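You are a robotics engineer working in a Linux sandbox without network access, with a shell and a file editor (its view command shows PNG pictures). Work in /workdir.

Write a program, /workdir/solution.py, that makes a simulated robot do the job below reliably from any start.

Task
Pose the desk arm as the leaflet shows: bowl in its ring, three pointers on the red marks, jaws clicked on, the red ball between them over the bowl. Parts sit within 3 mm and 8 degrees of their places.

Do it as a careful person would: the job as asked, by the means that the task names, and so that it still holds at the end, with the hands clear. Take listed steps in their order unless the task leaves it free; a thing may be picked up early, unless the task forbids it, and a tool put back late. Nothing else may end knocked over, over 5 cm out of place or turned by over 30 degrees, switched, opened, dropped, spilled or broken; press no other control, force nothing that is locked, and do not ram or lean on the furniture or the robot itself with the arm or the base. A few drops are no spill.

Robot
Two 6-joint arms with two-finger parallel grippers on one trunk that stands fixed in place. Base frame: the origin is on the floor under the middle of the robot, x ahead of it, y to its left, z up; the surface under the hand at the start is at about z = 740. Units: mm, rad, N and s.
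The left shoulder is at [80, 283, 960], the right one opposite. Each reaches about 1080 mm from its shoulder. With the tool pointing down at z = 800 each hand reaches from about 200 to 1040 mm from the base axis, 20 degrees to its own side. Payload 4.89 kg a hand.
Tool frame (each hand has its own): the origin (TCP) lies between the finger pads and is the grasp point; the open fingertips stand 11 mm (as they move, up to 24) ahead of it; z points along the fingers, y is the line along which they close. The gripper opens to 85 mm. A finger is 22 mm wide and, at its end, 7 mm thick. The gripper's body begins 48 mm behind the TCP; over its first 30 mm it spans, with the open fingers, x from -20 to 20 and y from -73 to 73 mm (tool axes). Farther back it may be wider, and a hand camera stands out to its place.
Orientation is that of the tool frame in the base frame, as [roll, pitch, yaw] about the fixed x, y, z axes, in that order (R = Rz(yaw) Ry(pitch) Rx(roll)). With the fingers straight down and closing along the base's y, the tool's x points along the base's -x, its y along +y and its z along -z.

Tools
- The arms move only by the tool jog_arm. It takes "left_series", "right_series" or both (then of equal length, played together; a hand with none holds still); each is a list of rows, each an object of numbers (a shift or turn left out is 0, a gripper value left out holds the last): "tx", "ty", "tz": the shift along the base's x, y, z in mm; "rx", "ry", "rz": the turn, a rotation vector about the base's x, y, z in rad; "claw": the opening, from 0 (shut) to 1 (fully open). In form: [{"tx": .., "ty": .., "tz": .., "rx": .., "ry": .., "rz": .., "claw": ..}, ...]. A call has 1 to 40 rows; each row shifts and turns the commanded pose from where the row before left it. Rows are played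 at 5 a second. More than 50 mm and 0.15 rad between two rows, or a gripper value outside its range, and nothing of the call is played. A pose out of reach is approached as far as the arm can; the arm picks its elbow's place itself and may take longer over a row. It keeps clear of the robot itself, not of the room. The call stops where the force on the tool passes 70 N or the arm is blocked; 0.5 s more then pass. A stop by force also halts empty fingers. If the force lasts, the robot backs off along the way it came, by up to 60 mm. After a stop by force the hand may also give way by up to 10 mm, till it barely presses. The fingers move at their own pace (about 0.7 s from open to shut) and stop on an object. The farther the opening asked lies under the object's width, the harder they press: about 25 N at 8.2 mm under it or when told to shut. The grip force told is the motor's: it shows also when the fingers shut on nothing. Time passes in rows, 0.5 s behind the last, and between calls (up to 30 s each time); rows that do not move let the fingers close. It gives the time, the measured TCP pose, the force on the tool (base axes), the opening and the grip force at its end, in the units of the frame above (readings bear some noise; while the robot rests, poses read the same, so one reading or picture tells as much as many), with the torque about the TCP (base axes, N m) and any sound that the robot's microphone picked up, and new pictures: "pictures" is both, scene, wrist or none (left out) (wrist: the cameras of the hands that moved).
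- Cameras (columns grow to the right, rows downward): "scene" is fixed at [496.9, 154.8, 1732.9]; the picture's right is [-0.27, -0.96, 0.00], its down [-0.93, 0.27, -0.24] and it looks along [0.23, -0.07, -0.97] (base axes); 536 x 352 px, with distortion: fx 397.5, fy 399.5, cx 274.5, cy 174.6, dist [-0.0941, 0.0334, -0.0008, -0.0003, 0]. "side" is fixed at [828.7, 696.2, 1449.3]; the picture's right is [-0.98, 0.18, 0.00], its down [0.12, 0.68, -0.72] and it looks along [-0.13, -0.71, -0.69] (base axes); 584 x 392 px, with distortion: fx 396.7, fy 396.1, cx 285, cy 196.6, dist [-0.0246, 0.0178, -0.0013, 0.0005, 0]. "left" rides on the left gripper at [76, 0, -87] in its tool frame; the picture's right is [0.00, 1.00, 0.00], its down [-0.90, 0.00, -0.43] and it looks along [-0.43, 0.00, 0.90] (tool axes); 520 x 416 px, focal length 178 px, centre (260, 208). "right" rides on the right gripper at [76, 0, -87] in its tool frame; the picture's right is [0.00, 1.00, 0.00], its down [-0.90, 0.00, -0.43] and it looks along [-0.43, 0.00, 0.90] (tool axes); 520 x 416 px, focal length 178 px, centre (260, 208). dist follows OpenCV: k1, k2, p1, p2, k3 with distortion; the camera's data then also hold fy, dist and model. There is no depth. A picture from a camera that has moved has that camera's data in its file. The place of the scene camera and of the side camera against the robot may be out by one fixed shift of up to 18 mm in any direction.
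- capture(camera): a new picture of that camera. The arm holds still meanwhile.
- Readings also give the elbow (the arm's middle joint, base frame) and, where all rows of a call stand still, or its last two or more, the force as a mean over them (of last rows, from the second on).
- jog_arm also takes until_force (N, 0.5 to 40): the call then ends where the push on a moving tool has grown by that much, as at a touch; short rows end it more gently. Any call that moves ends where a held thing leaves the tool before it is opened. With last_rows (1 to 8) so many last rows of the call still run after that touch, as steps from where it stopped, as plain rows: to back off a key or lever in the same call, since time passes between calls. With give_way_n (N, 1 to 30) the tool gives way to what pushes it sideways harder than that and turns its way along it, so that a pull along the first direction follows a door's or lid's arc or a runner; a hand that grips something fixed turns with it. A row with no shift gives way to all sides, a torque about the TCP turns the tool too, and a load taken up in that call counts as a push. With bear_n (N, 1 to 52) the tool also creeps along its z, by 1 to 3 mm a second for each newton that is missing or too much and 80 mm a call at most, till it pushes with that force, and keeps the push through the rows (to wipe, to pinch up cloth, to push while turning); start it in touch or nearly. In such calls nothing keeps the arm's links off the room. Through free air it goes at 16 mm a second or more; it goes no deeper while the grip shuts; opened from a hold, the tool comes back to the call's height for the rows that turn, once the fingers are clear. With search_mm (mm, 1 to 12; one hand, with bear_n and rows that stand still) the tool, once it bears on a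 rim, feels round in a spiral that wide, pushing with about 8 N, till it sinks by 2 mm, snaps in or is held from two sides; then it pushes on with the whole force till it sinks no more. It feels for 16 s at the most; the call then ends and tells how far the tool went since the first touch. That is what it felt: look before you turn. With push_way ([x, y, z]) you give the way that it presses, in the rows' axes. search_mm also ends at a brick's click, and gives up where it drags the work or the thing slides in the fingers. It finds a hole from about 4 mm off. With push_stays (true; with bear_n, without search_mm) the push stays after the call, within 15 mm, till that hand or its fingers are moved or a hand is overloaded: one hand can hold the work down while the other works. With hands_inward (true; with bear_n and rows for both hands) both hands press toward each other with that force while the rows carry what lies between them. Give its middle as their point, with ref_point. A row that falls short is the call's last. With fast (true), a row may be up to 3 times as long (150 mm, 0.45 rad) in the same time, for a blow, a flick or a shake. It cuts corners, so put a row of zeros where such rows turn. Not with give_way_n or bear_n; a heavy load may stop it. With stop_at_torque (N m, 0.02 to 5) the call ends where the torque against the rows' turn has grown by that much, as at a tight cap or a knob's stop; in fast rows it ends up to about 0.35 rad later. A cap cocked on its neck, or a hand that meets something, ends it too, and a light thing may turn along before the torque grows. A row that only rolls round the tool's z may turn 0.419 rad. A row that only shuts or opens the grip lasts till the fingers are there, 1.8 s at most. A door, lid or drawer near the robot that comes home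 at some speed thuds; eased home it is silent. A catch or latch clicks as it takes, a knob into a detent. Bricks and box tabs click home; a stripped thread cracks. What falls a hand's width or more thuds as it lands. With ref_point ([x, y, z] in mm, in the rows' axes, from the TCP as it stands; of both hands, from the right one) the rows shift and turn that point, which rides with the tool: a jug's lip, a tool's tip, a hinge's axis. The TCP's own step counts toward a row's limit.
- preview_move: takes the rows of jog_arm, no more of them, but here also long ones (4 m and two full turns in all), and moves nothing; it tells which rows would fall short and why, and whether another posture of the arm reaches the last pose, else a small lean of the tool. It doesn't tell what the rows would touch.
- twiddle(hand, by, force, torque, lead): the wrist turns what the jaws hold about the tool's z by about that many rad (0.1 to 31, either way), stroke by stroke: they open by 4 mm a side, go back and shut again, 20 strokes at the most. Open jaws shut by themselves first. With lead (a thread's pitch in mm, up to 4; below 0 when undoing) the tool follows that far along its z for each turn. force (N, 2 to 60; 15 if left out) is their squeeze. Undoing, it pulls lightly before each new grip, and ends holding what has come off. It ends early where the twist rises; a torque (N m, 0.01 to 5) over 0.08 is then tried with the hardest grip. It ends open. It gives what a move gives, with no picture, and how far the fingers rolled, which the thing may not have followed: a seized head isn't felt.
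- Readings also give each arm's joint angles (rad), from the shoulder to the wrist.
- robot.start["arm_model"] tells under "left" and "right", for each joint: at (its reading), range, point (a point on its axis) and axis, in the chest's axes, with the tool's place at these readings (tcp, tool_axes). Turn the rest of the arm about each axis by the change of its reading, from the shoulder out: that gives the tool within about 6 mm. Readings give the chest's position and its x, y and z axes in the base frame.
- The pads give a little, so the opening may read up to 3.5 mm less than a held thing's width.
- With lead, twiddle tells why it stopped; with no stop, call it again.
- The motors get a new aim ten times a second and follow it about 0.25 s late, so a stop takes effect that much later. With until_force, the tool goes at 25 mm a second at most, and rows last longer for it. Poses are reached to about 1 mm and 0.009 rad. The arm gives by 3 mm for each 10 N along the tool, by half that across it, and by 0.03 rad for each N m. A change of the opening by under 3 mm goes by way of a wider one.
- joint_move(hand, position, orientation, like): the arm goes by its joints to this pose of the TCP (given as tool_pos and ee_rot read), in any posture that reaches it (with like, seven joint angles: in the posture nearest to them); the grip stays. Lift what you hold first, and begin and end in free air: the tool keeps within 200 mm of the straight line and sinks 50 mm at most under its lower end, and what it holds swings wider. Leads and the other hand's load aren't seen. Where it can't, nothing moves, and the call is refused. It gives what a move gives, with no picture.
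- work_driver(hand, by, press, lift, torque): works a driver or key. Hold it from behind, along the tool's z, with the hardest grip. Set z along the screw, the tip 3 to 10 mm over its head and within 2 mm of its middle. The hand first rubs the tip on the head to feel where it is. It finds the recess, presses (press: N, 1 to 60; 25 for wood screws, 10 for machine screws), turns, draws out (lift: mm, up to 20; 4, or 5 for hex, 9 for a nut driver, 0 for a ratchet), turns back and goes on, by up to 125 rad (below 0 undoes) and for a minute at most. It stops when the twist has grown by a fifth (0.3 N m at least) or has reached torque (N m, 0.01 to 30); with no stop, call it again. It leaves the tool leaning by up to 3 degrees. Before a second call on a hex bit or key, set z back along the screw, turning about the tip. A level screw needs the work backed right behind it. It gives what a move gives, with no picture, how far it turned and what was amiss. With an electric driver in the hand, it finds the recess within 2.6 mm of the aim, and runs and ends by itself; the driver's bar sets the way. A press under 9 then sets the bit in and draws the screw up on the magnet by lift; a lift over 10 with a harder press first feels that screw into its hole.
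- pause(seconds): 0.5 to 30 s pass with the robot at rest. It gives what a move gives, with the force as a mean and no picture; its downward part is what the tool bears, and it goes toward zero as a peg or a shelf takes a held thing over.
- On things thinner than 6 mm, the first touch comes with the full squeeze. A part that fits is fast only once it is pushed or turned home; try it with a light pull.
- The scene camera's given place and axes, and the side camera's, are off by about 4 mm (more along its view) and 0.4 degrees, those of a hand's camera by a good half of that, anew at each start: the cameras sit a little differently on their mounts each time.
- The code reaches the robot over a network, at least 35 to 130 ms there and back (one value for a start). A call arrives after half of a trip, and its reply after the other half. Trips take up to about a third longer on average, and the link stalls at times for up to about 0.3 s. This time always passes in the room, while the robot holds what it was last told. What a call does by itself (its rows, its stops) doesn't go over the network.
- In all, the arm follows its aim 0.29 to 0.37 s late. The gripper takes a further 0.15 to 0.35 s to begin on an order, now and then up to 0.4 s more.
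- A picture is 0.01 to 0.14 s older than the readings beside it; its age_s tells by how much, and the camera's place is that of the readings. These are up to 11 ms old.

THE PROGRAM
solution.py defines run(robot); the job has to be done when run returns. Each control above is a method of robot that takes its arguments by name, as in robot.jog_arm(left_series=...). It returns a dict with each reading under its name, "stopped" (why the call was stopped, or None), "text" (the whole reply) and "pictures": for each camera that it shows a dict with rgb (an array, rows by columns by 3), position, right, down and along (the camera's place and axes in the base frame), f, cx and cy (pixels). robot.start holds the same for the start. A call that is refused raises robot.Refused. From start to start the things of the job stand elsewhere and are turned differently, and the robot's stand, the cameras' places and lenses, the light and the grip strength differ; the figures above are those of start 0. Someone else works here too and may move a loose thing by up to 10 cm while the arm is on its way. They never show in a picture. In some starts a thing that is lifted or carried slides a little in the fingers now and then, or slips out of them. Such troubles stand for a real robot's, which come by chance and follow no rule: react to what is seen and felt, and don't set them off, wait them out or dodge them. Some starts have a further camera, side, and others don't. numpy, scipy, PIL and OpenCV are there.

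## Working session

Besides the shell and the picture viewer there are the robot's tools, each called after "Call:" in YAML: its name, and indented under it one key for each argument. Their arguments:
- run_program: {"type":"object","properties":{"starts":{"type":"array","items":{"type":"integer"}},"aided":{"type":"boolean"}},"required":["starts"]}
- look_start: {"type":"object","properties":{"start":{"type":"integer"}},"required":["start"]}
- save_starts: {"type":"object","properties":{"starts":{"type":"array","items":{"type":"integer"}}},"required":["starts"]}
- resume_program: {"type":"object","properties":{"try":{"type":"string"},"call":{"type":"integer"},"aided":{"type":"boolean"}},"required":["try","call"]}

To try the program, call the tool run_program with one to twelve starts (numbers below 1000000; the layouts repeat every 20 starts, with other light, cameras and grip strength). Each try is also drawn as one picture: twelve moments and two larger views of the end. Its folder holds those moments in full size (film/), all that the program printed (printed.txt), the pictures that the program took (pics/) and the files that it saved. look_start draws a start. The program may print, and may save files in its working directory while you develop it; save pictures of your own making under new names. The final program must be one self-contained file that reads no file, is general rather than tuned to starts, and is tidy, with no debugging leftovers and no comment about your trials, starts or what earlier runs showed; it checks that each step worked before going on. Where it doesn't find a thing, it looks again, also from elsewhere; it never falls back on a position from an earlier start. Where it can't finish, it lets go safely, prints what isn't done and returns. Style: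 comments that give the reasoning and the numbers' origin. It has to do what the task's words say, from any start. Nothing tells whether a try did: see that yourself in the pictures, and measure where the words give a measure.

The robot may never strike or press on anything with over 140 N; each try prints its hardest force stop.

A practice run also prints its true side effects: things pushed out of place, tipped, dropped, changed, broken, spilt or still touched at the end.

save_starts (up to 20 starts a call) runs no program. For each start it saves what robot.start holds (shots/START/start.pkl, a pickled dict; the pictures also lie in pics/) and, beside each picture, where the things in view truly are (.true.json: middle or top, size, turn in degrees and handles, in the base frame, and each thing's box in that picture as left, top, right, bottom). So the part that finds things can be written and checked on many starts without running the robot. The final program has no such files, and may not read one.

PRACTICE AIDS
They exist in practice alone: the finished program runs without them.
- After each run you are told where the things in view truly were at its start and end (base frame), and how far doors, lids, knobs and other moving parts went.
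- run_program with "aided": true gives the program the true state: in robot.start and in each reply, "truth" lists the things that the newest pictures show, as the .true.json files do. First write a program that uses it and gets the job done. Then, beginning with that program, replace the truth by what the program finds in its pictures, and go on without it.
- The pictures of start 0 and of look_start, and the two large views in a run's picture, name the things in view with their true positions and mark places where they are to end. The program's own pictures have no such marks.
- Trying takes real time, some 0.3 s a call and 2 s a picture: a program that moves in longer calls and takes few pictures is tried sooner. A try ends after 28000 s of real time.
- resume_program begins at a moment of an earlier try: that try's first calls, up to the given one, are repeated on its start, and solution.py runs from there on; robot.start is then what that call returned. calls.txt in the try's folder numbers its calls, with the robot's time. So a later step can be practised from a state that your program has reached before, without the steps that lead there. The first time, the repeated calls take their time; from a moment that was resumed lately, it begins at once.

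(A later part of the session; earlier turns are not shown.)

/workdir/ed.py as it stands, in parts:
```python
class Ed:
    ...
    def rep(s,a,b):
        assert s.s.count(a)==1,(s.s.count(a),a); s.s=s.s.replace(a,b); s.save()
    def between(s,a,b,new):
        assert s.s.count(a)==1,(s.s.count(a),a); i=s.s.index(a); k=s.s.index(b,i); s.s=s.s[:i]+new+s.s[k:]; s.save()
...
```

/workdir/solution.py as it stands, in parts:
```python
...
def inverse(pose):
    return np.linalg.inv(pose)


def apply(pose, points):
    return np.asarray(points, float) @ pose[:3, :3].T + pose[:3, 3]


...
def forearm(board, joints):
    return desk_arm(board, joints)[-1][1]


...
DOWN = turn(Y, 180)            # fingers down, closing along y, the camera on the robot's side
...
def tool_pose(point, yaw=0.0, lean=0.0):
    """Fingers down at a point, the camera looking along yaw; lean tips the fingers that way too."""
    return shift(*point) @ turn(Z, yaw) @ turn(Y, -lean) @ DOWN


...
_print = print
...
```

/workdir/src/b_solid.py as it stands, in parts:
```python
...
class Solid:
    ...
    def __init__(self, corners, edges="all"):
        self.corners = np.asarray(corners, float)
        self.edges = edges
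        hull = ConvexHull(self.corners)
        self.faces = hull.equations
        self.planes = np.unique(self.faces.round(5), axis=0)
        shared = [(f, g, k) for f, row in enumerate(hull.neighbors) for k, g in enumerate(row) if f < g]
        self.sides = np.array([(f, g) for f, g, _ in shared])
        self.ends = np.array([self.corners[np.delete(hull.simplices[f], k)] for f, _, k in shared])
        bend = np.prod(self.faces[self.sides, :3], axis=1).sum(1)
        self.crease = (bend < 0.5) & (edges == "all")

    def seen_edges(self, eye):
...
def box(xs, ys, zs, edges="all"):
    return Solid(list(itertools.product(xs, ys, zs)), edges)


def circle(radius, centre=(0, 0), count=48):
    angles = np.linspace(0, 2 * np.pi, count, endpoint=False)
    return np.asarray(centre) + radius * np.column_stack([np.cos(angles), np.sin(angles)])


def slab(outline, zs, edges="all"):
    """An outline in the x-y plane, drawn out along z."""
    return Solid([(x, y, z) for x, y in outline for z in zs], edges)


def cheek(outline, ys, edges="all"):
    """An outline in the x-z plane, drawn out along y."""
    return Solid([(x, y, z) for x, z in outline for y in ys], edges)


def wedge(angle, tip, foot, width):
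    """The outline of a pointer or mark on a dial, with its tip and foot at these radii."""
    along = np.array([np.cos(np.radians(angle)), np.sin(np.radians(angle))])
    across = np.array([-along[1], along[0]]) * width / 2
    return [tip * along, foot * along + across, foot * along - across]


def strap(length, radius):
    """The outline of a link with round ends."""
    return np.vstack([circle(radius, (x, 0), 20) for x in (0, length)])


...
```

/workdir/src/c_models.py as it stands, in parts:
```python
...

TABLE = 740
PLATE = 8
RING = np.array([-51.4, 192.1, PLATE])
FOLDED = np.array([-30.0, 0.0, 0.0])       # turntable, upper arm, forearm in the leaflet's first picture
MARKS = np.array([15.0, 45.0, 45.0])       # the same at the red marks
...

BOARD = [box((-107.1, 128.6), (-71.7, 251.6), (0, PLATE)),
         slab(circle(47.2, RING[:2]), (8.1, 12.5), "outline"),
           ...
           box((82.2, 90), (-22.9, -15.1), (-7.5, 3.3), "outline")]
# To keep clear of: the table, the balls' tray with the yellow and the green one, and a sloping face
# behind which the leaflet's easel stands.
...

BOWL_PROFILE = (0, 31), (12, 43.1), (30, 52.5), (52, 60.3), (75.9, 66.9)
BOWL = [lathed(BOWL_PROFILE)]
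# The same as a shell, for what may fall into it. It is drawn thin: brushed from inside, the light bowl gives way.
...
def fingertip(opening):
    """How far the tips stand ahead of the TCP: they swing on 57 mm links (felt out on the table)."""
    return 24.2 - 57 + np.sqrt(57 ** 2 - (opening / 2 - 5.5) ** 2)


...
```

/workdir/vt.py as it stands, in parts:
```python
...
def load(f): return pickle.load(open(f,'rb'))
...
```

```bash
cd /workdir; awk -F'[[ ]' '{n=$2+0; if (n>=109 && n<=235) print}' runs/031_start17/log.txt | cut -c1-330 | grep -v "fit read_joints.*0\.[0-6][0-9] \[" | awk 'NR<=140' | cut -c1-260
```

```text
[109 t164]   fit read_joints [20, 21] [-30.01   0.19   0.32] 0.86 [-30.0, -0.0, 0.0]
[109 t164] arm_posed False 
[109 t164] STATE pose_arm 
[126 t189]   fit read_joints [22] [-29.81  14.39  -1.68] 0.84 [-29.9, 14.1, -1.8]
[128 t193]   fit read_joints [23] [-30.05  29.44  -1.55] 0.85 [-30.0, 29.3, -2.0]
[130 t196]   fit read_joints [24] [-30.29  43.82  -1.97] 0.82 [-30.2, 43.8, -2.0]
[132 t198]   fit read_joints [25] [-30.27  44.04  -1.96] 0.81 [-30.2, 44.0, -2.0]
[134 t200]   fit read_joints [26] [-30.1   44.27  -1.81] 0.85 [-30.1, 44.2, -1.9]
[136 t202]   fit read_joints [27] [-30.1   44.48  -1.57] 0.86 [-30.0, 44.4, -1.9]
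[138 t203]   fit read_joints [28] [-30.05  44.7   -1.38] 0.84 [-30.0, 44.5, -1.8]
[140 t205]   fit read_joints [29] [-30.13  44.66  -1.02] 0.84 [-30.0, 44.5, -1.4]
[142 t207]   fit read_joints [30] [-29.95  44.61  -0.79] 0.84 [-30.0, 44.5, -1.0]
[142 t207] lead  right [-29.95  44.61  -0.79] F [-2.7 -0.6 -8.7] M [ 0.59  0.06 -0.22]
[144 t210]   fit read_joints [31] [-29.99  44.24  13.59] 0.85 [-30.0, 44.4, 13.7]
[146 t214]   fit read_joints [32] [-29.73  44.17  27.58] 0.87 [-29.6, 44.2, 27.6]
[148 t217]   fit read_joints [33] [-30.21  42.9   38.8 ] 0.86 [-30.3, 42.9, 38.9]
[148 t217]   fit read_joints [33] [-30.53  44.93  43.58] 0.76 [-30.3, 42.9, 38.9]
[148 t217]   fit read_joints [33] [-30.78  44.93  43.58] 0.75 [-30.3, 42.9, 38.9]
[148 t217]   fit read_joints [33] [-30.21  44.93  43.58] 0.75 [-30.3, 42.9, 38.9]
[148 t217]   fit read_joints [33] [-31.03  44.93  43.58] 0.77 [-30.3, 42.9, 38.9]
[148 t217]   fit read_joints [33] [-29.89  42.7   43.58] 0.88 [-30.3, 42.9, 38.9]
[148 t217]   fit read_joints [33] [-30.2  42.9  38.8] 0.86 [-30.3, 42.9, 38.9]
[148 t217]   fit read_joints [33] [-30.2   42.89  38.76] 0.86 [-30.3, 42.9, 38.9]
[148 t217]   fit read_joints [33] [-30.19  42.86  38.67] 0.86 [-30.3, 42.9, 38.9]
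[150 t229]   fit read_joints [34] [-29.42  43.07  39.49] 0.87 [-29.5, 43.1, 39.7]
[150 t229]   fit read_joints [34] [-29.94  45.    45.  ] 0.72 [-29.5, 43.1, 39.7]
[150 t229]   fit read_joints [34] [-30.14  45.    45.  ] 0.72 [-29.5, 43.1, 39.7]
[150 t229]   fit read_joints [34] [-29.79  45.    45.  ] 0.71 [-29.5, 43.1, 39.7]
[150 t229]   fit read_joints [34] [-30.36  45.    45.  ] 0.72 [-29.5, 43.1, 39.7]
[150 t229]   fit read_joints [34] [-29.07  42.85  45.  ] 0.85 [-29.5, 43.1, 39.7]
[150 t229]   fit read_joints [34] [-29.42  43.07  39.49] 0.87 [-29.5, 43.1, 39.7]
[150 t229]   fit read_joints [34] [-29.41  43.06  39.44] 0.87 [-29.5, 43.1, 39.7]
[150 t229]   fit read_joints [34] [-29.4   43.05  39.38] 0.87 [-29.5, 43.1, 39.7]
[152 t241]   fit read_joints [35] [-28.69  43.99  40.45] 0.87 [-28.7, 44.0, 40.6]
[152 t241]   fit read_joints [35] [-28.91  45.    45.  ] 0.72 [-28.7, 44.0, 40.6]
[152 t241]   fit read_joints [35] [-29.1  45.   45. ] 0.72 [-28.7, 44.0, 40.6]
[152 t241]   fit read_joints [35] [-28.71  45.    45.  ] 0.72 [-28.7, 44.0, 40.6]
[152 t241]   fit read_joints [35] [-29.36  45.    45.  ] 0.72 [-28.7, 44.0, 40.6]
[152 t241]   fit read_joints [35] [-28.39  43.79  45.  ] 0.89 [-28.7, 44.0, 40.6]
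[152 t241]   fit read_joints [35] [-28.66  44.26  45.  ] 0.81 [-28.7, 44.0, 40.6]
[152 t241]   fit read_joints [35] [-28.7   43.98  40.46] 0.87 [-28.7, 44.0, 40.6]
[152 t241]   fit read_joints [35] [-28.68  43.97  40.37] 0.87 [-28.7, 44.0, 40.6]
[152 t241]   fit read_joints [35] [-28.67  43.95  40.3 ] 0.87 [-28.7, 44.0, 40.6]
[154 t251]   fit read_joints [36] [-27.72  45.46  42.54] 0.84 [-27.7, 45.4, 42.5]
[155 t252]     jog_arm None ['right hand out of reach, approached as far as the arm can: row 1 (row 1: joint 3 at its end (1 is at the shoulder); short by 3.0 mm and 0.035 rad)']
[156 t252]   fit read_joints [37] [-27.71  46.25  44.37] 0.86 [-27.6, 46.4, 44.4]
[157 t254]     jog_arm None ['right hand out of reach, approached as far as the arm can: row 1 (row 1: joint 3 at its end (1 is at the shoulder); short by 3.0 mm and 0.017 rad)']
[158 t254]   fit read_joints [38] [-27.44  47.31  47.85] 0.87 [-27.6, 47.4, 48.1]
[159 t256]     jog_arm None ['right hand out of reach, approached as far as the arm can: row 2 (row 2: joint 3 at its end (1 is at the shoulder); short by 5.0 mm and 0.017 rad)']
[160 t256]   fit read_joints [39] [-28.95  47.82  50.15] 0.86 [-28.8, 47.9, 50.2]
[160 t256]   fit read_joints [39] [-29.07  45.    45.  ] 0.74 [-28.8, 47.9, 50.2]
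[160 t256]   fit read_joints [39] [-29.3  45.   45. ] 0.73 [-28.8, 47.9, 50.2]
[160 t256]   fit read_joints [39] [-28.85  45.    45.  ] 0.72 [-28.8, 47.9, 50.2]
[160 t256]   fit read_joints [39] [-29.48  45.    45.  ] 0.73 [-28.8, 47.9, 50.2]
[160 t256]   fit read_joints [39] [-28.78  47.69  45.  ] 0.87 [-28.8, 47.9, 50.2]
[160 t256]   fit read_joints [39] [-28.78  47.7   45.  ] 0.87 [-28.8, 47.9, 50.2]
[160 t256]   fit read_joints [39] [-28.94  47.82  50.14] 0.86 [-28.8, 47.9, 50.2]
[160 t256]   fit read_joints [39] [-28.95  47.82  50.19] 0.86 [-28.8, 47.9, 50.2]
[160 t256]   fit read_joints [39] [-28.96  47.83  50.23] 0.86 [-28.8, 47.9, 50.2]
[160 t256] lead  right [-28.95  47.82  50.15] F [13.1 22.9  7. ] M [ 0.63 -0.11  0.32]
[162 t268]   fit read_joints [40] [-12.87  49.62  55.81] 0.84 [-12.9, 49.8, 56.0]
[162 t268]   fit read_joints [40] [-13.5   46.79  48.28] 0.78 [-12.9, 49.8, 56.0]
[162 t268]   fit read_joints [40] [-13.64  46.79  48.28] 0.78 [-12.9, 49.8, 56.0]
[162 t268]   fit read_joints [40] [-13.33  46.79  48.28] 0.78 [-12.9, 49.8, 56.0]
[162 t268]   fit read_joints [40] [-13.8   46.79  48.28] 0.78 [-12.9, 49.8, 56.0]
[162 t268]   fit read_joints [40] [-13.2   46.79  48.28] 0.78 [-12.9, 49.8, 56.0]
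[162 t268]   fit read_joints [40] [-13.97  46.79  48.28] 0.77 [-12.9, 49.8, 56.0]
[162 t268]   fit read_joints [40] [-12.62  49.5   48.28] 0.87 [-12.9, 49.8, 56.0]
[162 t268]   fit read_joints [40] [-12.63  49.51  48.28] 0.87 [-12.9, 49.8, 56.0]
[162 t268]   fit read_joints [40] [-12.87  49.62  55.82] 0.84 [-12.9, 49.8, 56.0]
[162 t268]   fit read_joints [40] [-12.87  49.63  55.82] 0.84 [-12.9, 49.8, 56.0]
[162 t268]   fit read_joints [40] [-12.88  49.63  55.85] 0.84 [-12.9, 49.8, 56.0]
[162 t268]   fit read_joints [40] [-12.67  49.51  -0.51] 0.72 [-12.9, 49.8, 56.0]
[164 t280]   fit read_joints [41] [ 3.42 50.44 58.19] 0.84 [3.4, 50.7, 58.5]
[164 t280]   fit read_joints [41] [ 2.72 46.97 49.61] 0.79 [3.4, 50.7, 58.5]
[164 t280]   fit read_joints [41] [ 2.54 46.97 49.61] 0.79 [3.4, 50.7, 58.5]
[164 t280]   fit read_joints [41] [ 2.86 46.97 49.61] 0.78 [3.4, 50.7, 58.5]
[164 t280]   fit read_joints [41] [ 2.4  46.97 49.61] 0.80 [3.4, 50.7, 58.5]
[164 t280]   fit read_joints [41] [ 3.05 46.97 49.61] 0.78 [3.4, 50.7, 58.5]
[164 t280]   fit read_joints [41] [ 3.68 50.3  49.61] 0.89 [3.4, 50.7, 58.5]
[164 t280]   fit read_joints [41] [ 3.67 50.31 49.61] 0.88 [3.4, 50.7, 58.5]
[164 t280]   fit read_joints [41] [ 3.42 50.44 58.18] 0.84 [3.4, 50.7, 58.5]
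[164 t280]   fit read_joints [41] [ 3.41 50.44 58.22] 0.84 [3.4, 50.7, 58.5]
[164 t280]   fit read_joints [41] [ 3.41 50.45 58.24] 0.84 [3.4, 50.7, 58.5]
[164 t280]   fit read_joints [41] [ 3.63 50.33  1.2 ] 0.71 [3.4, 50.7, 58.5]
[166 t292]   fit read_joints [42] [14.77 50.41 57.68] 0.88 [14.7, 50.6, 58.1]
[166 t292]   fit read_joints [42] [14.16 45.   45.  ] 0.76 [14.7, 50.6, 58.1]
[166 t292]   fit read_joints [42] [14.03 45.   45.  ] 0.75 [14.7, 50.6, 58.1]
[166 t292]   fit read_joints [42] [14.35 45.   45.  ] 0.76 [14.7, 50.6, 58.1]
[166 t292]   fit read_joints [42] [13.89 45.   45.  ] 0.76 [14.7, 50.6, 58.1]
[166 t292]   fit read_joints [42] [14.49 45.   45.  ] 0.77 [14.7, 50.6, 58.1]
[166 t292]   fit read_joints [42] [13.73 45.   45.  ] 0.76 [14.7, 50.6, 58.1]
[166 t292]   fit read_joints [42] [15.02 50.25 45.  ] 0.85 [14.7, 50.6, 58.1]
[166 t292]   fit read_joints [42] [15.02 50.26 45.  ] 0.85 [14.7, 50.6, 58.1]
[166 t292]   fit read_joints [42] [15.02 50.26 45.  ] 0.84 [14.7, 50.6, 58.1]
[166 t292]   fit read_joints [42] [14.77 50.43 57.73] 0.88 [14.7, 50.6, 58.1]
[166 t292]   fit read_joints [42] [14.76 50.43 57.75] 0.87 [14.7, 50.6, 58.1]
[166 t292]   fit read_joints [42] [14.76 50.44 57.78] 0.88 [14.7, 50.6, 58.1]
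[168 t303]   fit read_joints [43] [14.89 47.42 55.35] 0.89 [14.9, 47.6, 55.8]
[168 t303]   fit read_joints [43] [14.61 45.   45.  ] 0.75 [14.9, 47.6, 55.8]
[168 t303]   fit read_joints [43] [14.42 45.   45.  ] 0.76 [14.9, 47.6, 55.8]
[168 t303]   fit read_joints [43] [14.85 45.   45.  ] 0.75 [14.9, 47.6, 55.8]
[168 t303]   fit read_joints [43] [14.24 45.   45.  ] 0.75 [14.9, 47.6, 55.8]
[168 t303]   fit read_joints [43] [14.06 45.   45.  ] 0.76 [14.9, 47.6, 55.8]
[168 t303]   fit read_joints [43] [14.99 47.35 45.  ] 0.84 [14.9, 47.6, 55.8]
[168 t303]   fit read_joints [43] [14.99 47.35 45.  ] 0.84 [14.9, 47.6, 55.8]
[168 t303]   fit read_joints [43] [14.88 47.42 55.39] 0.89 [14.9, 47.6, 55.8]
[168 t303]   fit read_joints [43] [14.88 47.43 55.41] 0.89 [14.9, 47.6, 55.8]
[170 t314]   fit read_joints [44] [15.02 45.89 50.15] 0.88 [15.1, 46.1, 50.7]
[170 t314]   fit read_joints [44] [14.73 45.   45.  ] 0.76 [15.1, 46.1, 50.7]
[170 t314]   fit read_joints [44] [14.6 45.  45. ] 0.75 [15.1, 46.1, 50.7]
[170 t314]   fit read_joints [44] [14.88 45.   45.  ] 0.76 [15.1, 46.1, 50.7]
[170 t314]   fit read_joints [44] [14.47 45.   45.  ] 0.76 [15.1, 46.1, 50.7]
[170 t314]   fit read_joints [44] [15.1  45.85 45.  ] 0.86 [15.1, 46.1, 50.7]
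[170 t314]   fit read_joints [44] [15.1  45.85 45.  ] 0.86 [15.1, 46.1, 50.7]
[170 t314]   fit read_joints [44] [15.09 45.86 45.  ] 0.85 [15.1, 46.1, 50.7]
[170 t314]   fit read_joints [44] [15.03 45.89 50.15] 0.88 [15.1, 46.1, 50.7]
[170 t314]   fit read_joints [44] [15.02 45.89 50.18] 0.87 [15.1, 46.1, 50.7]
[170 t314]   fit read_joints [44] [15.02 45.89 50.19] 0.87 [15.1, 46.1, 50.7]
[172 t326]   fit read_joints [45] [14.97 44.98 45.17] 0.90 [14.9, 45.2, 45.7]
[172 t326] lead  right [14.97 44.98 45.17] F [  9.6 -16.6  -6.7] M [-0.66 -0.28  0.45]
[174 t331] pose_arm  
[174 t331] STATE arm_posed 
[180 t340]   fit read_joints [46, 47] [16.75 45.37 42.37] 0.84 [16.7, 45.4, 42.5]
[180 t340] arm_posed False 
[180 t340] STATE pose_arm 
[195 t363] lead  right [16.75 45.37 42.37] F [-0.5 -0.6 -0.8] M [-0.01 -0.36 -0.03]
[197 t365]   fit read_joints [48] [16.63 44.1  42.89] 0.86 [16.7, 44.3, 43.4]
[199 t366]   fit read_joints [49] [17.08 44.02 43.44] 0.89 [17.1, 44.3, 43.8]
[201 t368]   fit read_joints [50] [17.01 43.93 43.35] 0.89 [17.0, 44.2, 44.0]
[203 t370]   fit read_joints [51] [16.65 44.15 43.75] 0.87 [16.7, 44.3, 44.2]
[205 t372]   fit read_joints [52] [16.62 44.2  43.65] 0.88 [16.6, 44.5, 44.3]
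[207 t374]   fit read_joints [53] [16.71 45.96 47.94] 0.89 [16.7, 46.2, 48.4]
[209 t376]   fit read_joints [54] [16.78 46.63 47.75] 0.87 [16.8, 47.0, 48.3]
[211 t378]   fit read_joints [55] [16.79 46.77 47.45] 0.84 [16.7, 47.0, 48.2]
[213 t380]   fit read_joints [56] [16.64 46.85 47.5 ] 0.89 [16.6, 47.0, 48.0]
[213 t380] lead  right [16.64 46.85 47.5 ] F [ 0.5 -7.3  1.8] M [-0.59 -0.07 -0.05]
[215 t382]   fit read_joints [57] [14.81 46.08 47.4 ] 0.87 [14.8, 46.3, 47.9]
[217 t384]   fit read_joints [58] [14.77 45.37 46.96] 0.86 [14.8, 45.7, 47.7]
[219 t385]   fit read_joints [59] [15.22 45.19 46.62] 0.83 [15.2, 45.5, 47.5]
```

```bash
cd /workdir; grep -l "out of reach" runs/03[01]*/log.txt; for d in runs/031*; do echo $d $(grep -c "out of reach" $d/log.txt) $(grep -c "pose_arm" $d/log.txt) $(grep -c Trouble $d/log.txt); done
```

```text
runs/031_start17/log.txt
runs/031_start1 0 6 1
runs/031_start11 0 6 0
runs/031_start15 0 6 0
runs/031_start17 3 8 0
runs/031_start18 0 6 0
runs/031_start3 0 4 0
runs/031_start5 0 6 0
runs/031_start7 0 6 0
runs/031_start8 0 6 0
runs/031_start9 0 4 0
```

```bash
cd /workdir; cat > t30.py <<'E'
import pickle,sys,numpy as np
import solution as S
from solution import *
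d=sys.argv[1]
for n in range(int(sys.argv[2]),int(sys.argv[3])):
    v=pickle.load(open(f'{d}/v{n:03d}.pkl','rb'))
    P=np.eye(4);P[:3,:3]=v['R'];P[:3,3]=v['p']
    tj=[v['truth'].get(x,{}).get('now') for x in ('arm turntable','upper arm link','forearm link')]
    H=inverse(forearm(v['board'],tj))@P
    sh=np.array([60,420*(1 if v['side']=='left' else -1),960])
    S._print(n,v['side'],v['p'],Rotation.from_matrix(P[:3,:3]@DOWN[:3,:3].T).as_euler('xyz',True).round(1),'cmd',v['joints'],'true',tj,'hold',H[:3,3],Rotation.from_matrix(H[:3,:3]@inverse(tool_pose((0,0,0),-90))[:3,:3]).as_rotvec(degrees=True).round(1),'arm',np.linalg.norm(apply(P,(0,0,-242))-sh).round(), v['opening'])
E
python3 t30.py runs/031_start17 22 66; sed -n 140,162p runs/031_start17/calls.txt | cut -c1-300
```

```text
22 right [884.3 -29.8 868.9] [ 16.5 -11.6 -33.3] cmd [-30.01  16.19   0.32] true [-29.9, 14.1, -1.8] hold [54.1   1.9  19.94] [-12.2  -0.2  -0.2] arm 840.0 35.9
23 right [874.2 -47.5 904.2] [ 31.8 -10.1 -36.1] cmd [-29.91  30.39  -0.63] true [-30.0, 29.3, -2.0] hold [53.97  2.1  19.53] [-11.9   0.   -0.1] arm 781.0 35.9
24 right [860.9 -71.5 932.7] [ 45.4  -8.  -38.3] cmd [-30.01  45.     0.32] true [-30.2, 43.8, -2.0] hold [54.38  2.01 20.02] [-11.5   1.   -0. ] arm 727.0 35.9
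25 right [860.7 -72.1 933.4] [ 44.6  -8.  -38.2] cmd [-30.01  45.     0.32] true [-30.2, 44.0, -2.0] hold [54.51  1.89 20.42] [-11.4   2.   -0. ] arm 729.0 36.6
26 right [860.4 -72.2 934.2] [ 43.4  -8.  -37.7] cmd [-30.01  45.     0.32] true [-30.1, 44.2, -1.9] hold [54.95  1.93 20.7 ] [-11.2   3.2   0.1] arm 733.0 36.9
27 right [860.  -72.6 934.8] [ 42.2  -8.2 -37.5] cmd [-30.01  45.     0.32] true [-30.0, 44.4, -1.9] hold [55.07  1.91 20.96] [-11.2   4.6   0.2] arm 736.0 36.9
28 right [859.9 -72.5 935.8] [ 41.   -8.4 -37.3] cmd [-30.01  45.     0.32] true [-30.0, 44.5, -1.8] hold [55.81  2.05 21.45] [-11.2   5.8   0.4] arm 739.0 37.2
29 right [859.9 -72.4 936.2] [ 39.1  -8.8 -37.1] cmd [-30.01  45.     0.32] true [-30.0, 44.5, -1.4] hold [56.01  2.1  22.06] [-11.4   7.3   0.6] arm 745.0 37.7
30 right [860.3 -72.  936.1] [ 38.2  -8.8 -36.9] cmd [-30.01  45.     0.32] true [-30.0, 44.5, -1.0] hold [56.16  1.95 21.99] [-11.2   7.8   0.7] arm 748.0 37.7
31 right [867.5 -59.7 928.6] [ 22.3 -10.2 -34. ] cmd [-29.97  44.75  15.21] true [-30.0, 44.4, 13.7] hold [57.07  1.83 22.05] [-11.    8.7   0.8] arm 808.0 38.2
32 right [872.5 -49.7 918.4] [  6.3 -11.1 -30.9] cmd [-30.    44.63  29.59] true [-29.6, 44.2, 27.6] hold [57.61  1.63 22.63] [-11.2  10.4   0.8] arm 867.0 38.2
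33 right [878.3 -41.9 906. ] [ -9.1 -11.1 -28.5] cmd [-29.99  44.93  43.58] true [-30.3, 42.9, 38.9] hold [58.58  2.01 23.36] [-11.2  12.9   1.2] arm 924.0 38.5
34 right [876.6 -40.9 905.9] [-10.1 -11.6 -27.5] cmd [-30.01  45.    45.  ] true [-29.5, 43.1, 39.7] hold [58.6   2.17 23.6 ] [-11.7  13.3   1.2] arm 925.0 38.6
35 right [874.5 -40.5 907.3] [-10.9 -12.1 -27.2] cmd [-30.01  45.    45.  ] true [-28.7, 44.0, 40.6] hold [59.07  2.38 23.83] [-12.2  14.1   0.6] arm 924.0 38.6
36 right [871.2 -40.8 908.6] [-11.8 -12.1 -27.3] cmd [-30.01  45.    45.  ] true [-27.7, 45.4, 42.5] hold [58.78  2.91 23.92] [-12.1  14.6  -0.7] arm 925.0 38.6
37 right [870.4 -41.3 908.8] [-12.2 -12.3 -27.4] cmd [-30.01  45.    45.  ] true [-27.6, 46.4, 44.4] hold [58.81  3.17 23.81] [-12.3  14.1  -1.1] arm 925.0 38.6
38 right [869.9 -42.3 906.6] [-12.6 -12.6 -27.5] cmd [-30.01  45.    45.  ] true [-27.6, 47.4, 48.1] hold [57.82  3.15 23.16] [-12.5  11.8  -1.5] arm 924.0 38.3
39 right [871.8 -44.3 905. ] [-12.1 -12.6 -28.7] cmd [-30.01  45.    45.  ] true [-28.8, 47.9, 50.2] hold [56.95  3.16 22.57] [-12.5   9.8  -1.6] arm 924.0 37.8
40 right [838.8 -35.5 902.2] [-12.  -13.  -12.1] cmd [-12.95  46.79  48.28] true [-12.9, 49.8, 56.0] hold [55.7   2.96 21.42] [-12.9   5.7  -1.4] arm 878.0 37.4
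41 right [804.  -35.2 900.7] [ -9.5 -12.7   3.2] cmd [ 3.13 46.97 49.61] true [3.4, 50.7, 58.5] hold [54.99  3.25 20.43] [-12.5   1.7  -2.2] arm 826.0 37.1
42 right [781.1 -41.3 901.3] [ -3.2 -12.5  13.2] cmd [15. 45. 45.] true [14.7, 50.6, 58.1] hold [53.15  3.26 20.6 ] [-12.3  -4.1  -2.8] arm 788.0 37.7
43 right [780.  -39.5 899.4] [  4.  -12.1  11.7] cmd [15. 45. 45.] true [14.9, 47.6, 55.8] hold [50.78  3.44 22.49] [-12.  -11.8  -3.8] arm 781.0 39.4
44 right [780.1 -40.2 902.3] [ 12.1 -11.6  10.3] cmd [15. 45. 45.] true [15.1, 46.1, 50.7] hold [49.12  3.1  23.72] [-11.9 -16.2  -4.2] arm 774.0 40.2
45 right [780.5 -40.7 904.7] [ 16.4 -10.9   9.4] cmd [15. 45. 45.] true [14.9, 45.2, 45.7] hold [48.94  3.27 23.63] [-11.6 -16.3  -4.1] arm 772.0 40.2
46 right [ 772.5  -83.5 1000.9] [  0.3 -49.8  15. ] cmd [14.97 44.98 45.17] true [16.7, 45.4, 42.5] hold [ 16.8   19.56 118.46] [-49.8   3.2  -0.3] arm 638.0 42.3
47 right [774.7  -3.9 963.5] [ -0.3  -0.2 105.1] cmd [14.97 44.98 45.17] true [16.7, 45.4, 42.5] hold [90.36 -5.6  77.29] [ 1.9  2.4 88.3] arm 861.0 42.3
48 right [779.  -35.  899.3] [ 0.8  0.  16.8] cmd [16.75 45.   45.  ] true [16.7, 44.3, 43.4] hold [54.26 -0.71 18.07] [-0.   0.1 -0. ] arm 835.0 36.2
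49 right [778.  -35.  898.6] [-0.3  0.1 17.3] cmd [16.75 45.   45.  ] true [17.1, 44.3, 43.8] hold [54.42 -0.63 17.75] [0.1 0.8 0. ] arm 835.0 36.2
50 right [778.3 -34.7 898.5] [-0.9  0.3 16.9] cmd [16.75 45.   45.  ] true [17.0, 44.2, 44.0] hold [54.4  -0.78 18.05] [ 0.3  1.1 -0.3] arm 837.0 36.2
51 right [778.6 -34.5 898.2] [-1.3  0.3 16.7] cmd [16.75 45.   45.  ] true [16.7, 44.3, 44.2] hold [54.6  -0.47 17.72] [ 0.3  1.4 -0.1] arm 837.0 36.2
52 right [779.  -34.6 898.7] [-1.4  0.3 16.5] cmd [16.75 45.   45.  ] true [16.6, 44.5, 44.3] hold [54.66 -0.6  17.88] [ 0.3  1.6 -0.3] arm 838.0 36.5
53 right [779.6 -36.5 898.9] [-2.6  0.3 16.6] cmd [16.75 45.   45.  ] true [16.7, 46.2, 48.4] hold [54.05 -0.85 18.27] [ 0.3  0.4 -0.2] arm 839.0 36.3
54 right [779.7 -37.4 900.4] [-1.8  0.2 16.7] cmd [16.75 45.   45.  ] true [16.8, 47.0, 48.3] hold [54.45 -0.9  17.97] [ 0.2  0.5 -0.2] arm 838.0 36.3
55 right [779.7 -37.7 900.7] [-1.2  0.  16.7] cmd [16.75 45.   45.  ] true [16.7, 47.0, 48.2] hold [54.18 -0.6  18.16] [ 0.  -0.  -0.1] arm 836.0 36.3
56 right [780.1 -37.7 900.9] [-0.7  0.1 16.6] cmd [16.75 45.   45.  ] true [16.6, 47.0, 48.0] hold [54.13 -0.76 18.17] [ 0.1 -0.3 -0.1] arm 837.0 36.3
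57 right [783.5 -35.8 899.9] [-0.5  0.2 14.8] cmd [15. 45. 45.] true [14.8, 46.3, 47.9] hold [53.98 -0.69 18.58] [ 0.2 -1.1 -0.1] arm 841.0 36.3
58 right [783.2 -35.4 898.9] [ 0.6  0.1 14.9] cmd [15. 45. 45.] true [14.8, 45.7, 47.7] hold [53.57 -0.5  18.67] [ 0.1 -2.6 -0.1] arm 839.0 36.4
59 right [782.4 -35.7 899.1] [ 2.3 -0.1 15.3] cmd [15. 45. 45.] true [15.2, 45.5, 47.5] hold [53.22 -0.51 19.1 ] [-0.1 -4.3 -0. ] arm 836.0 36.8
60 right [782.4 -36.  899.6] [ 4.  -0.1 15.2] cmd [15. 45. 45.] true [15.2, 45.4, 47.0] hold [52.92 -0.44 19.34] [-0.1 -5.6 -0.1] arm 834.0 37.2
61 right [782.7 -36.4 900.2] [ 5.   0.  15.1] cmd [15. 45. 45.] true [15.2, 45.3, 46.3] hold [52.52 -0.62 19.5 ] [-0.  -6.  -0.2] arm 834.0 37.2
62 right [783.7 -36.1 900.8] [ 5.9  0.2 14.7] cmd [15. 45. 45.] true [14.7, 45.3, 45.7] hold [52.75 -0.59 19.55] [ 0.2 -6.3 -0.1] arm 835.0 37.2
63 right [771.8 -83.1 998.6] [ -0.4 -49.8  15.1] cmd [14.78 45.1  45.06] true [14.8, 45.2, 45.6] hold [  9.59  22.81 117.17] [-49.8  -0.1  -0.2] arm 637.0 41.8
64 right [774.2  -4.  964.4] [  0.6  -0.1 104.8] cmd [14.78 45.1  45.06] true [14.8, 45.2, 45.6] hold [85.64  0.1  83.5 ] [ 0.1 -0.8 89.8] arm 865.0 41.8
65 left [772.5 -81.6 998. ] [ -0.1 -49.9  14.9] cmd [14.85 45.31 45.4 ] true [14.8, 45.2, 45.6] hold [ 10.17  22.96 117.18] [-49.9  -0.4  -0.1] arm 789.0 40.2
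140 205.1 s capture
141 206.8 s jog_arm
142 206.8 s capture
143 210.1 s jog_arm
144 210.2 s capture
145 213.6 s jog_arm
146 213.6 s capture
147 216.8 s jog_arm
148 216.9 s capture
149 228.8 s jog_arm
150 228.8 s capture
151 240.7 s jog_arm
152 240.7 s capture
153 251.0 s jog_arm
154 251.1 s capture
155 252.5 s jog_arm
156 252.5 s capture
157 254.0 s jog_arm
158 254.1 s capture
159 255.7 s jog_arm
160 255.7 s capture
161 267.6 s jog_arm
162 267.7 s capture
```

```bash
cd /workdir; for s in 1 3 5 7 8 9 11 15 18; do echo "== $s"; grep -E "fit read_joints \[[0-9]+\]|lead  |arm_posed (T|F)|pose_arm  " runs/031_start$s/log.txt | awk '/fit read_joints/{k=$1; if(k==p) next; p=k; match($0,/\[[^[]*\] *$/); printf "%s", substr($0,RSTART,RLENGTH); next} /lead/{printf " | "; next} {print " ", $3,$4}' | tr -d ',' | cut -c1-700; done
```

```text
== 1
  arm_posed False
[-30.2 14.5 -1.6][-30.1 29.7 -1.7][-29.9 44.9 -1.5] | [-30.1 45.0 13.2][-30.1 45.0 28.1][-30.1 44.2 41.0][-29.9 44.0 42.4][-29.9 43.7 42.8][-29.8 43.7 42.9][-29.6 43.9 42.9][-29.7 44.6 43.0][-29.9 45.1 43.1] | [-13.1 45.5 44.4][3.0 45.7 45.0][15.3 45.6 46.0][15.4 45.7 46.1][15.4 45.7 46.1][15.3 45.6 46.2][15.3 45.6 46.2][15.3 45.5 46.2][15.4 45.4 46.3] |   pose_arm 
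  arm_posed False
 | [16.4 45.5 46.2][16.5 45.5 46.1] | [15.5 45.3 46.0][14.8 45.3 45.9][15.2 45.2 45.3] |   pose_arm 
  arm_posed True
  arm_posed False
 |  | [14.9 44.9 45.7][14.7 45.0 45.6][14.8 45.1 45.6][15.1 45.0 45.6][14.8 45.0 45.6] |   pose_arm 
  arm_posed True
  arm_posed True
  arm_posed True
== 3
  arm_posed False
[-30.0 14.7 -1.2][-30.1 30.4 -1.4][-29.4 44.0 -1.5] | [-29.3 44.0 12.4][-29.8 43.9 27.7][-29.9 43.7 41.9][-29.4 43.8 42.7][-29.9 43.9 43.0][-29.6 44.3 43.3][-29.7 44.8 43.7] | [-13.2 45.7 44.6][3.1 45.9 45.7][15.8 46.0 46.0][15.8 46.0 46.1][15.2 46.0 46.1][15.2 46.0 46.2][15.3 45.9 46.3][15.3 45.8 46.3][15.3 45.6 46.3] |   pose_arm 
  arm_posed True
  arm_posed False
 | [15.3 45.1 46.4] | [15.3 45.4 46.0][15.1 45.7 45.8] |   pose_arm 
  arm_posed True
  arm_posed True
  arm_posed True
== 5
  arm_posed False
[-29.8 15.3 -0.7][-30.3 31.1 -1.0][-29.7 44.4 -1.1] | [-29.9 44.4 12.6][-29.6 44.3 27.7][-30.0 44.2 42.3][-29.7 44.2 43.2][-29.7 44.3 43.4][-29.9 44.5 43.5][-29.9 44.8 43.7] | [-13.8 45.0 44.0][2.4 45.1 44.5][15.6 45.2 44.8][15.6 45.2 44.9][15.2 45.3 45.0][15.1 45.3 45.2][15.3 45.3 45.2][15.4 45.4 45.2][15.4 45.4 45.2] |   pose_arm 
  arm_posed True
  arm_posed False
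 |  | [15.0 45.0 45.5] |   pose_arm 
  arm_posed True
  arm_posed False
 |  | [14.9 45.1 45.4][15.4 45.2 45.4] |   pose_arm 
  arm_posed True
  arm_posed True
== 7
  arm_posed False
[-30.1 15.0 -0.7][-30.1 30.5 -0.9][-29.9 45.4 -0.8][-29.9 45.5 0.6] | [-30.0 45.5 15.6][-29.9 45.4 31.0][-29.8 45.1 43.7] | [-14.1 44.9 43.9][1.6 44.8 44.1][14.9 44.8 44.2] |   pose_arm 
  arm_posed False
 | [15.5 45.0 44.4] |  |   pose_arm 
  arm_posed True
  arm_posed False
 |  | [15.3 44.1 45.1][15.1 45.3 45.0][15.0 45.3 44.9][14.9 45.3 44.9] |   pose_arm 
  arm_posed True
  arm_posed True
  arm_posed True
== 8
  arm_posed False
[-30.1 15.0 -0.7][-30.0 31.0 -0.9][-30.0 44.2 -0.9][-30.1 44.4 -0.8][-29.8 44.5 -0.7][-30.0 44.7 -0.5][-30.1 44.8 -0.3][-30.1 44.9 -0.1] | [-30.1 44.9 14.6][-30.1 44.8 28.3][-29.8 44.4 41.8][-29.8 44.3 42.7][-29.9 44.2 43.6][-30.0 44.2 43.8] | [-13.9 44.1 44.3][2.3 44.2 44.5][15.4 44.6 44.6][15.4 44.8 44.6][15.0 45.1 44.6][15.2 45.3 44.7] |   pose_arm 
  arm_posed False
 |  | [15.3 45.5 44.8][15.0 45.0 44.9] |   pose_arm 
  arm_posed True
  arm_posed False
 |  | [15.5 44.4 45.6][14.8 45.2 45.5][14.9 45.4 45.5] |   pose_arm 
  arm_posed True
  arm_posed True
  arm_posed True
== 9
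  arm_posed False
[-29.8 15.1 -0.7][-29.8 31.0 -0.9][-29.7 44.4 -1.1] | [-29.9 44.4 12.3][-30.1 44.2 27.7][-29.7 44.1 42.3][-29.6 44.1 43.8][-29.7 44.4 43.9] | [-13.8 44.6 44.2][2.5 44.7 44.5][15.4 44.9 44.8] |   pose_arm 
  arm_posed True
  arm_posed False
 |  | [15.1 44.4 45.4][15.0 45.1 45.3] |   pose_arm 
  arm_posed True
  arm_posed True
  arm_posed True
== 11
  arm_posed False
[-29.9 14.5 -1.5][-29.8 29.9 -1.7][-29.8 43.7 -1.8] | [-30.2 43.8 12.4][-30.1 43.8 27.0][-29.8 43.9 40.7][-29.6 44.0 42.7][-29.6 44.2 43.3][-29.6 44.5 43.6][-29.8 44.7 44.0] | [-13.8 45.4 45.0][2.2 45.8 45.8][15.7 45.9 46.2][15.5 46.0 46.2][15.2 46.1 46.3][15.2 46.0 46.3][15.2 45.9 46.3][15.1 45.5 46.3][15.3 45.4 46.2] |   pose_arm 
  arm_posed False
 |  | [15.0 45.3 46.1][15.1 45.2 45.9][15.3 45.2 45.6][15.4 45.2 45.4][15.4 45.1 45.2] |   pose_arm 
  arm_posed True
  arm_posed False
 |  | [14.8 44.7 45.6][15.1 44.9 45.6][15.1 45.1 45.5] |   pose_arm 
  arm_posed True
  arm_posed True
  arm_posed True
== 15
  arm_posed False
[-29.9 14.1 -1.3][-29.9 29.6 -1.8][-29.6 43.5 -2.0][-29.9 43.9 -2.0][-30.1 44.1 -1.9][-30.0 44.2 -1.5] | [-30.0 44.4 11.9][-30.4 44.5 26.5][-29.5 44.6 40.0][-29.7 44.6 43.7][-30.1 44.6 44.3] | [-14.4 44.7 44.6][1.2 44.8 44.8][15.5 45.1 45.0] |   pose_arm 
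  arm_posed True
  arm_posed False
 |  | [14.7 44.9 45.2] |   pose_arm 
  arm_posed True
  arm_posed False
 |  | [14.6 44.8 45.3][14.8 45.1 45.2][15.0 45.2 45.1][14.7 45.2 45.2] |   pose_arm 
  arm_posed True
  arm_posed True
== 18
  arm_posed False
[-29.8 14.8 -1.7][-29.7 29.6 -1.8][-30.1 44.0 -1.7][-30.1 44.4 -1.7][-30.1 44.5 -1.5][-30.1 44.6 -1.3][-30.0 44.7 -0.6] | [-29.8 44.7 13.8][-29.9 44.6 27.4][-30.2 43.1 39.0][-29.7 42.7 39.5][-29.7 43.3 40.3][-30.0 43.8 41.5][-30.0 43.9 42.2][-29.6 44.3 42.6][-29.6 44.5 44.0] | [-13.1 45.1 45.2][3.2 45.3 45.9][15.7 45.5 46.1][15.6 45.6 46.2][15.6 45.7 46.2][15.4 45.8 46.2][15.4 45.8 46.2][15.3 45.8 46.2][15.1 45.7 46.3] |   pose_arm 
  arm_posed True
  arm_posed False
 | [15.2 45.0 46.5][15.4 45.3 46.3] | [14.9 45.4 46.1][14.6 45.4 46.0][15.1 45.4 46.0][15.1 45.3 46.0][15.1 45.3 46.0][15.3 45.2 46.0][15.3 45.2 45.9][14.9 45.1 45.9] |   pose_arm 
  arm_posed True
  arm_posed False
 |  | [14.9 45.1 45.8][14.9 45.1 45.8][15.1 45.2 45.8][15.2 45.1 45.7] |   pose_arm 
  arm_posed True
  arm_posed True
```

```bash
cd /workdir; cat ed.py; cat > /tmp/tidy1.py <<'E'
import sys; sys.path.insert(0,'/workdir')
from ed import Ed

b=Ed('b_solid.py')
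b.rep('''        self.crease = (bend < 0.5) & (edges == "all")
''','''        # Faces that meet at under 60 degrees are facets of a round surface and show no edge.
        self.crease = (bend < 0.5) & (edges == "all")
''')

c=Ed('c_models.py')
c.rep('''RING = np.array([-51.4, 192.1, PLATE])
''','''RING = np.array([-51.4, 192.1, PLATE])     # the middle of the bowl's ring
''')
c.rep('''TABLE = 740
PLATE = 8
''','''TABLE = 740                                # its height, as the task gives it
PLATE = 8                                  # the board's thickness
''')
c.between('BOARD = [box((-107.1','# To keep clear of','''BOARD = [box((-107.1, 128.6), (-71.7, 251.6), (0, PLATE)),                  # plate
         slab(circle(47.2, RING[:2]), (8.1, 12.5), "outline"),              # ring
         slab(circle(58), (29.4, 31.4)),                                    # dial
         slab(wedge(195, 44.1, 56.6, 13.2), (31.5, 31.6)),                  # its red mark
         box((-30, 30), (-30, 30), (10, 27), "none")]                       # its foot
TURNTABLE = [slab(circle(32.9), (31.5, 39.2)),                              # disc
             slab(wedge(90, 45.7, 31.9, 8.9), (31.9, 35.7)),                # pointer
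             box((-16.1, 16.1), (-15.4, 15.4), (39.3, 83.3)),               # shoulder block
             cheek(circle(30, (0, 70)), (16, 17.1))]                        # dial
UPPER_ARM = [cheek(strap(100, 11.7), (18, 21)), cheek(strap(100, 11.7), (-21, -18)),
             box((45.4, 113.5), (-17.7, 17.7), (-13.4, 13.4)),              # block between the two straps
             cheek(circle(30, (100, 0)), (21.3, 22.4)),                     # dial
             cheek(wedge(90, 23.6, 11.8, 10), (18.5, 20.5))]                # pointer
FOREARM = [cheek(strap(55.3, 11.7), (23, 26)), cheek(strap(55.3, 11.7), (-26, -23)),
           box((36.5, 71.7), (-22.7, 22.7), (-12.8, 12.8)),                 # block between the two straps
           box((71.8, 97.9), (-29.8, 29.8), (-12.4, -7.6)),                 # shelf
           cheek(wedge(90, 23.6, 11.8, 10), (23.3, 25.7)),                  # pointer
           box((82.2, 90), (15.1, 22.9), (-7.5, 3.3), "outline"),           # posts for the jaws
           box((82.2, 90), (-22.9, -15.1), (-7.5, 3.3), "outline")]
''')
c.rep('''BOWL_PROFILE = (0, 31), (12, 43.1), (30, 52.5), (52, 60.3), (75.9, 66.9)
''','''BOWL_PROFILE = (0, 31), (12, 43.1), (30, 52.5), (52, 60.3), (75.9, 66.9)    # heights and radii
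''')
c.rep('''    """How far the tips stand ahead of the TCP: they swing on 57 mm links (felt out on the table)."""''',
'''    """How far the tips stand ahead of the TCP: on their 57 mm links they swing from 11 mm, open, to 24, shut."""''')
E
python3 /tmp/tidy1.py; sed -n 1,45p src/c_models.py; awk 'length>120{print FILENAME": "FNR": "length}' src/[a-g]_*.py; python3 -m pyflakes --version; python3 -m pycodestyle --version
```

```text
class Ed:
    def __init__(s,p): s.p='/workdir/src/'+p; s.s=open(s.p).read()
    def rep(s,a,b):
        assert s.s.count(a)==1,(s.s.count(a),a); s.s=s.s.replace(a,b); s.save()
    def between(s,a,b,new):
        assert s.s.count(a)==1,(s.s.count(a),a); i=s.s.index(a); k=s.s.index(b,i); s.s=s.s[:i]+new+s.s[k:]; s.save()
    def save(s): open(s.p,'w').write(s.s)
# The sizes below were measured by fitting these solids to close pictures of the kit.
# The board's frame stands on the table under the turntable's axis. A link's frame has x along the
# link and y toward the dials. Pieces that touch are drawn 0.1 mm apart, so both keep their edges.

TABLE = 740                                # its height, as the task gives it
PLATE = 8                                  # the board's thickness
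RING = np.array([-51.4, 192.1, PLATE])     # the middle of the bowl's ring
FOLDED = np.array([-30.0, 0.0, 0.0])       # turntable, upper arm, forearm in the leaflet's first picture
MARKS = np.array([15.0, 45.0, 45.0])       # the same at the red marks
ASIDE = np.array([-30.0, 45.0, 45.0])      # the same, raised but turned away from over the bowl
SEAT = np.array([86.1, 19.0, -7.0])        # where the orange jaw sits on the forearm; the white one is opposite

BOARD = [box((-107.1, 128.6), (-71.7, 251.6), (0, PLATE)),                  # plate
         slab(circle(47.2, RING[:2]), (8.1, 12.5), "outline"),              # ring
         slab(circle(58), (29.4, 31.4)),                                    # dial
         slab(wedge(195, 44.1, 56.6, 13.2), (31.5, 31.6)),                  # its red mark
         box((-30, 30), (-30, 30), (10, 27), "none")]                       # its foot
TURNTABLE = [slab(circle(32.9), (31.5, 39.2)),                              # disc
             slab(wedge(90, 45.7, 31.9, 8.9), (31.9, 35.7)),                # pointer
             box((-16.1, 16.1), (-15.4, 15.4), (39.3, 83.3)),               # shoulder block
             cheek(circle(30, (0, 70)), (16, 17.1))]                        # dial
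UPPER_ARM = [cheek(strap(100, 11.7), (18, 21)), cheek(strap(100, 11.7), (-21, -18)),
             box((45.4, 113.5), (-17.7, 17.7), (-13.4, 13.4)),              # block between the two straps
             cheek(circle(30, (100, 0)), (21.3, 22.4)),                     # dial
             cheek(wedge(90, 23.6, 11.8, 10), (18.5, 20.5))]                # pointer
FOREARM = [cheek(strap(55.3, 11.7), (23, 26)), cheek(strap(55.3, 11.7), (-26, -23)),
           box((36.5, 71.7), (-22.7, 22.7), (-12.8, 12.8)),                 # block between the two straps
           box((71.8, 97.9), (-29.8, 29.8), (-12.4, -7.6)),                 # shelf
           cheek(wedge(90, 23.6, 11.8, 10), (23.3, 25.7)),                  # pointer
           box((82.2, 90), (15.1, 22.9), (-7.5, 3.3), "outline"),           # posts for the jaws
           box((82.2, 90), (-22.9, -15.1), (-7.5, 3.3), "outline")]
# To keep clear of: the table, the balls' tray with the yellow and the green one, and a sloping face
# behind which the leaflet's easel stands.
SURROUNDINGS = [box((-900, 900), (-900, 900), (-50, 0), "none"), box((78, 122), (285, 435), (0, 4), "none"),
                *(slab(circle(13, (100, y), 12), (4, 31), "none") for y in (310, 410)),
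                cheek(((135, 0), (255, 265), (400, 265), (400, 0)), (60, 550), "none")]

BOWL_PROFILE = (0, 31), (12, 43.1), (30, 52.5), (52, 60.3), (75.9, 66.9)    # heights and radii
BOWL = [lathed(BOWL_PROFILE)]
# The same as a shell, for what may fall into it. It is drawn thin: brushed from inside, the light bowl gives way.
BOWL_SHELL = [slab(circle(31, count=12), (0, 3), "none"),
              *(Solid([(x, y, z) for z, radius in tier for inset in (0, 0.5)
                       for x, y in circle(radius - inset, count=24)[[k - 2, k - 1, k]]], "none")
                for tier in (BOWL_PROFILE[:2], BOWL_PROFILE[1:3], BOWL_PROFILE[2:]) for k in range(0, 24, 2))]
BALL_RADIUS = 13
src/g_job.py: 426: 121
python3.13: No module named pyflakes
python3.13: No module named pycodestyle
```

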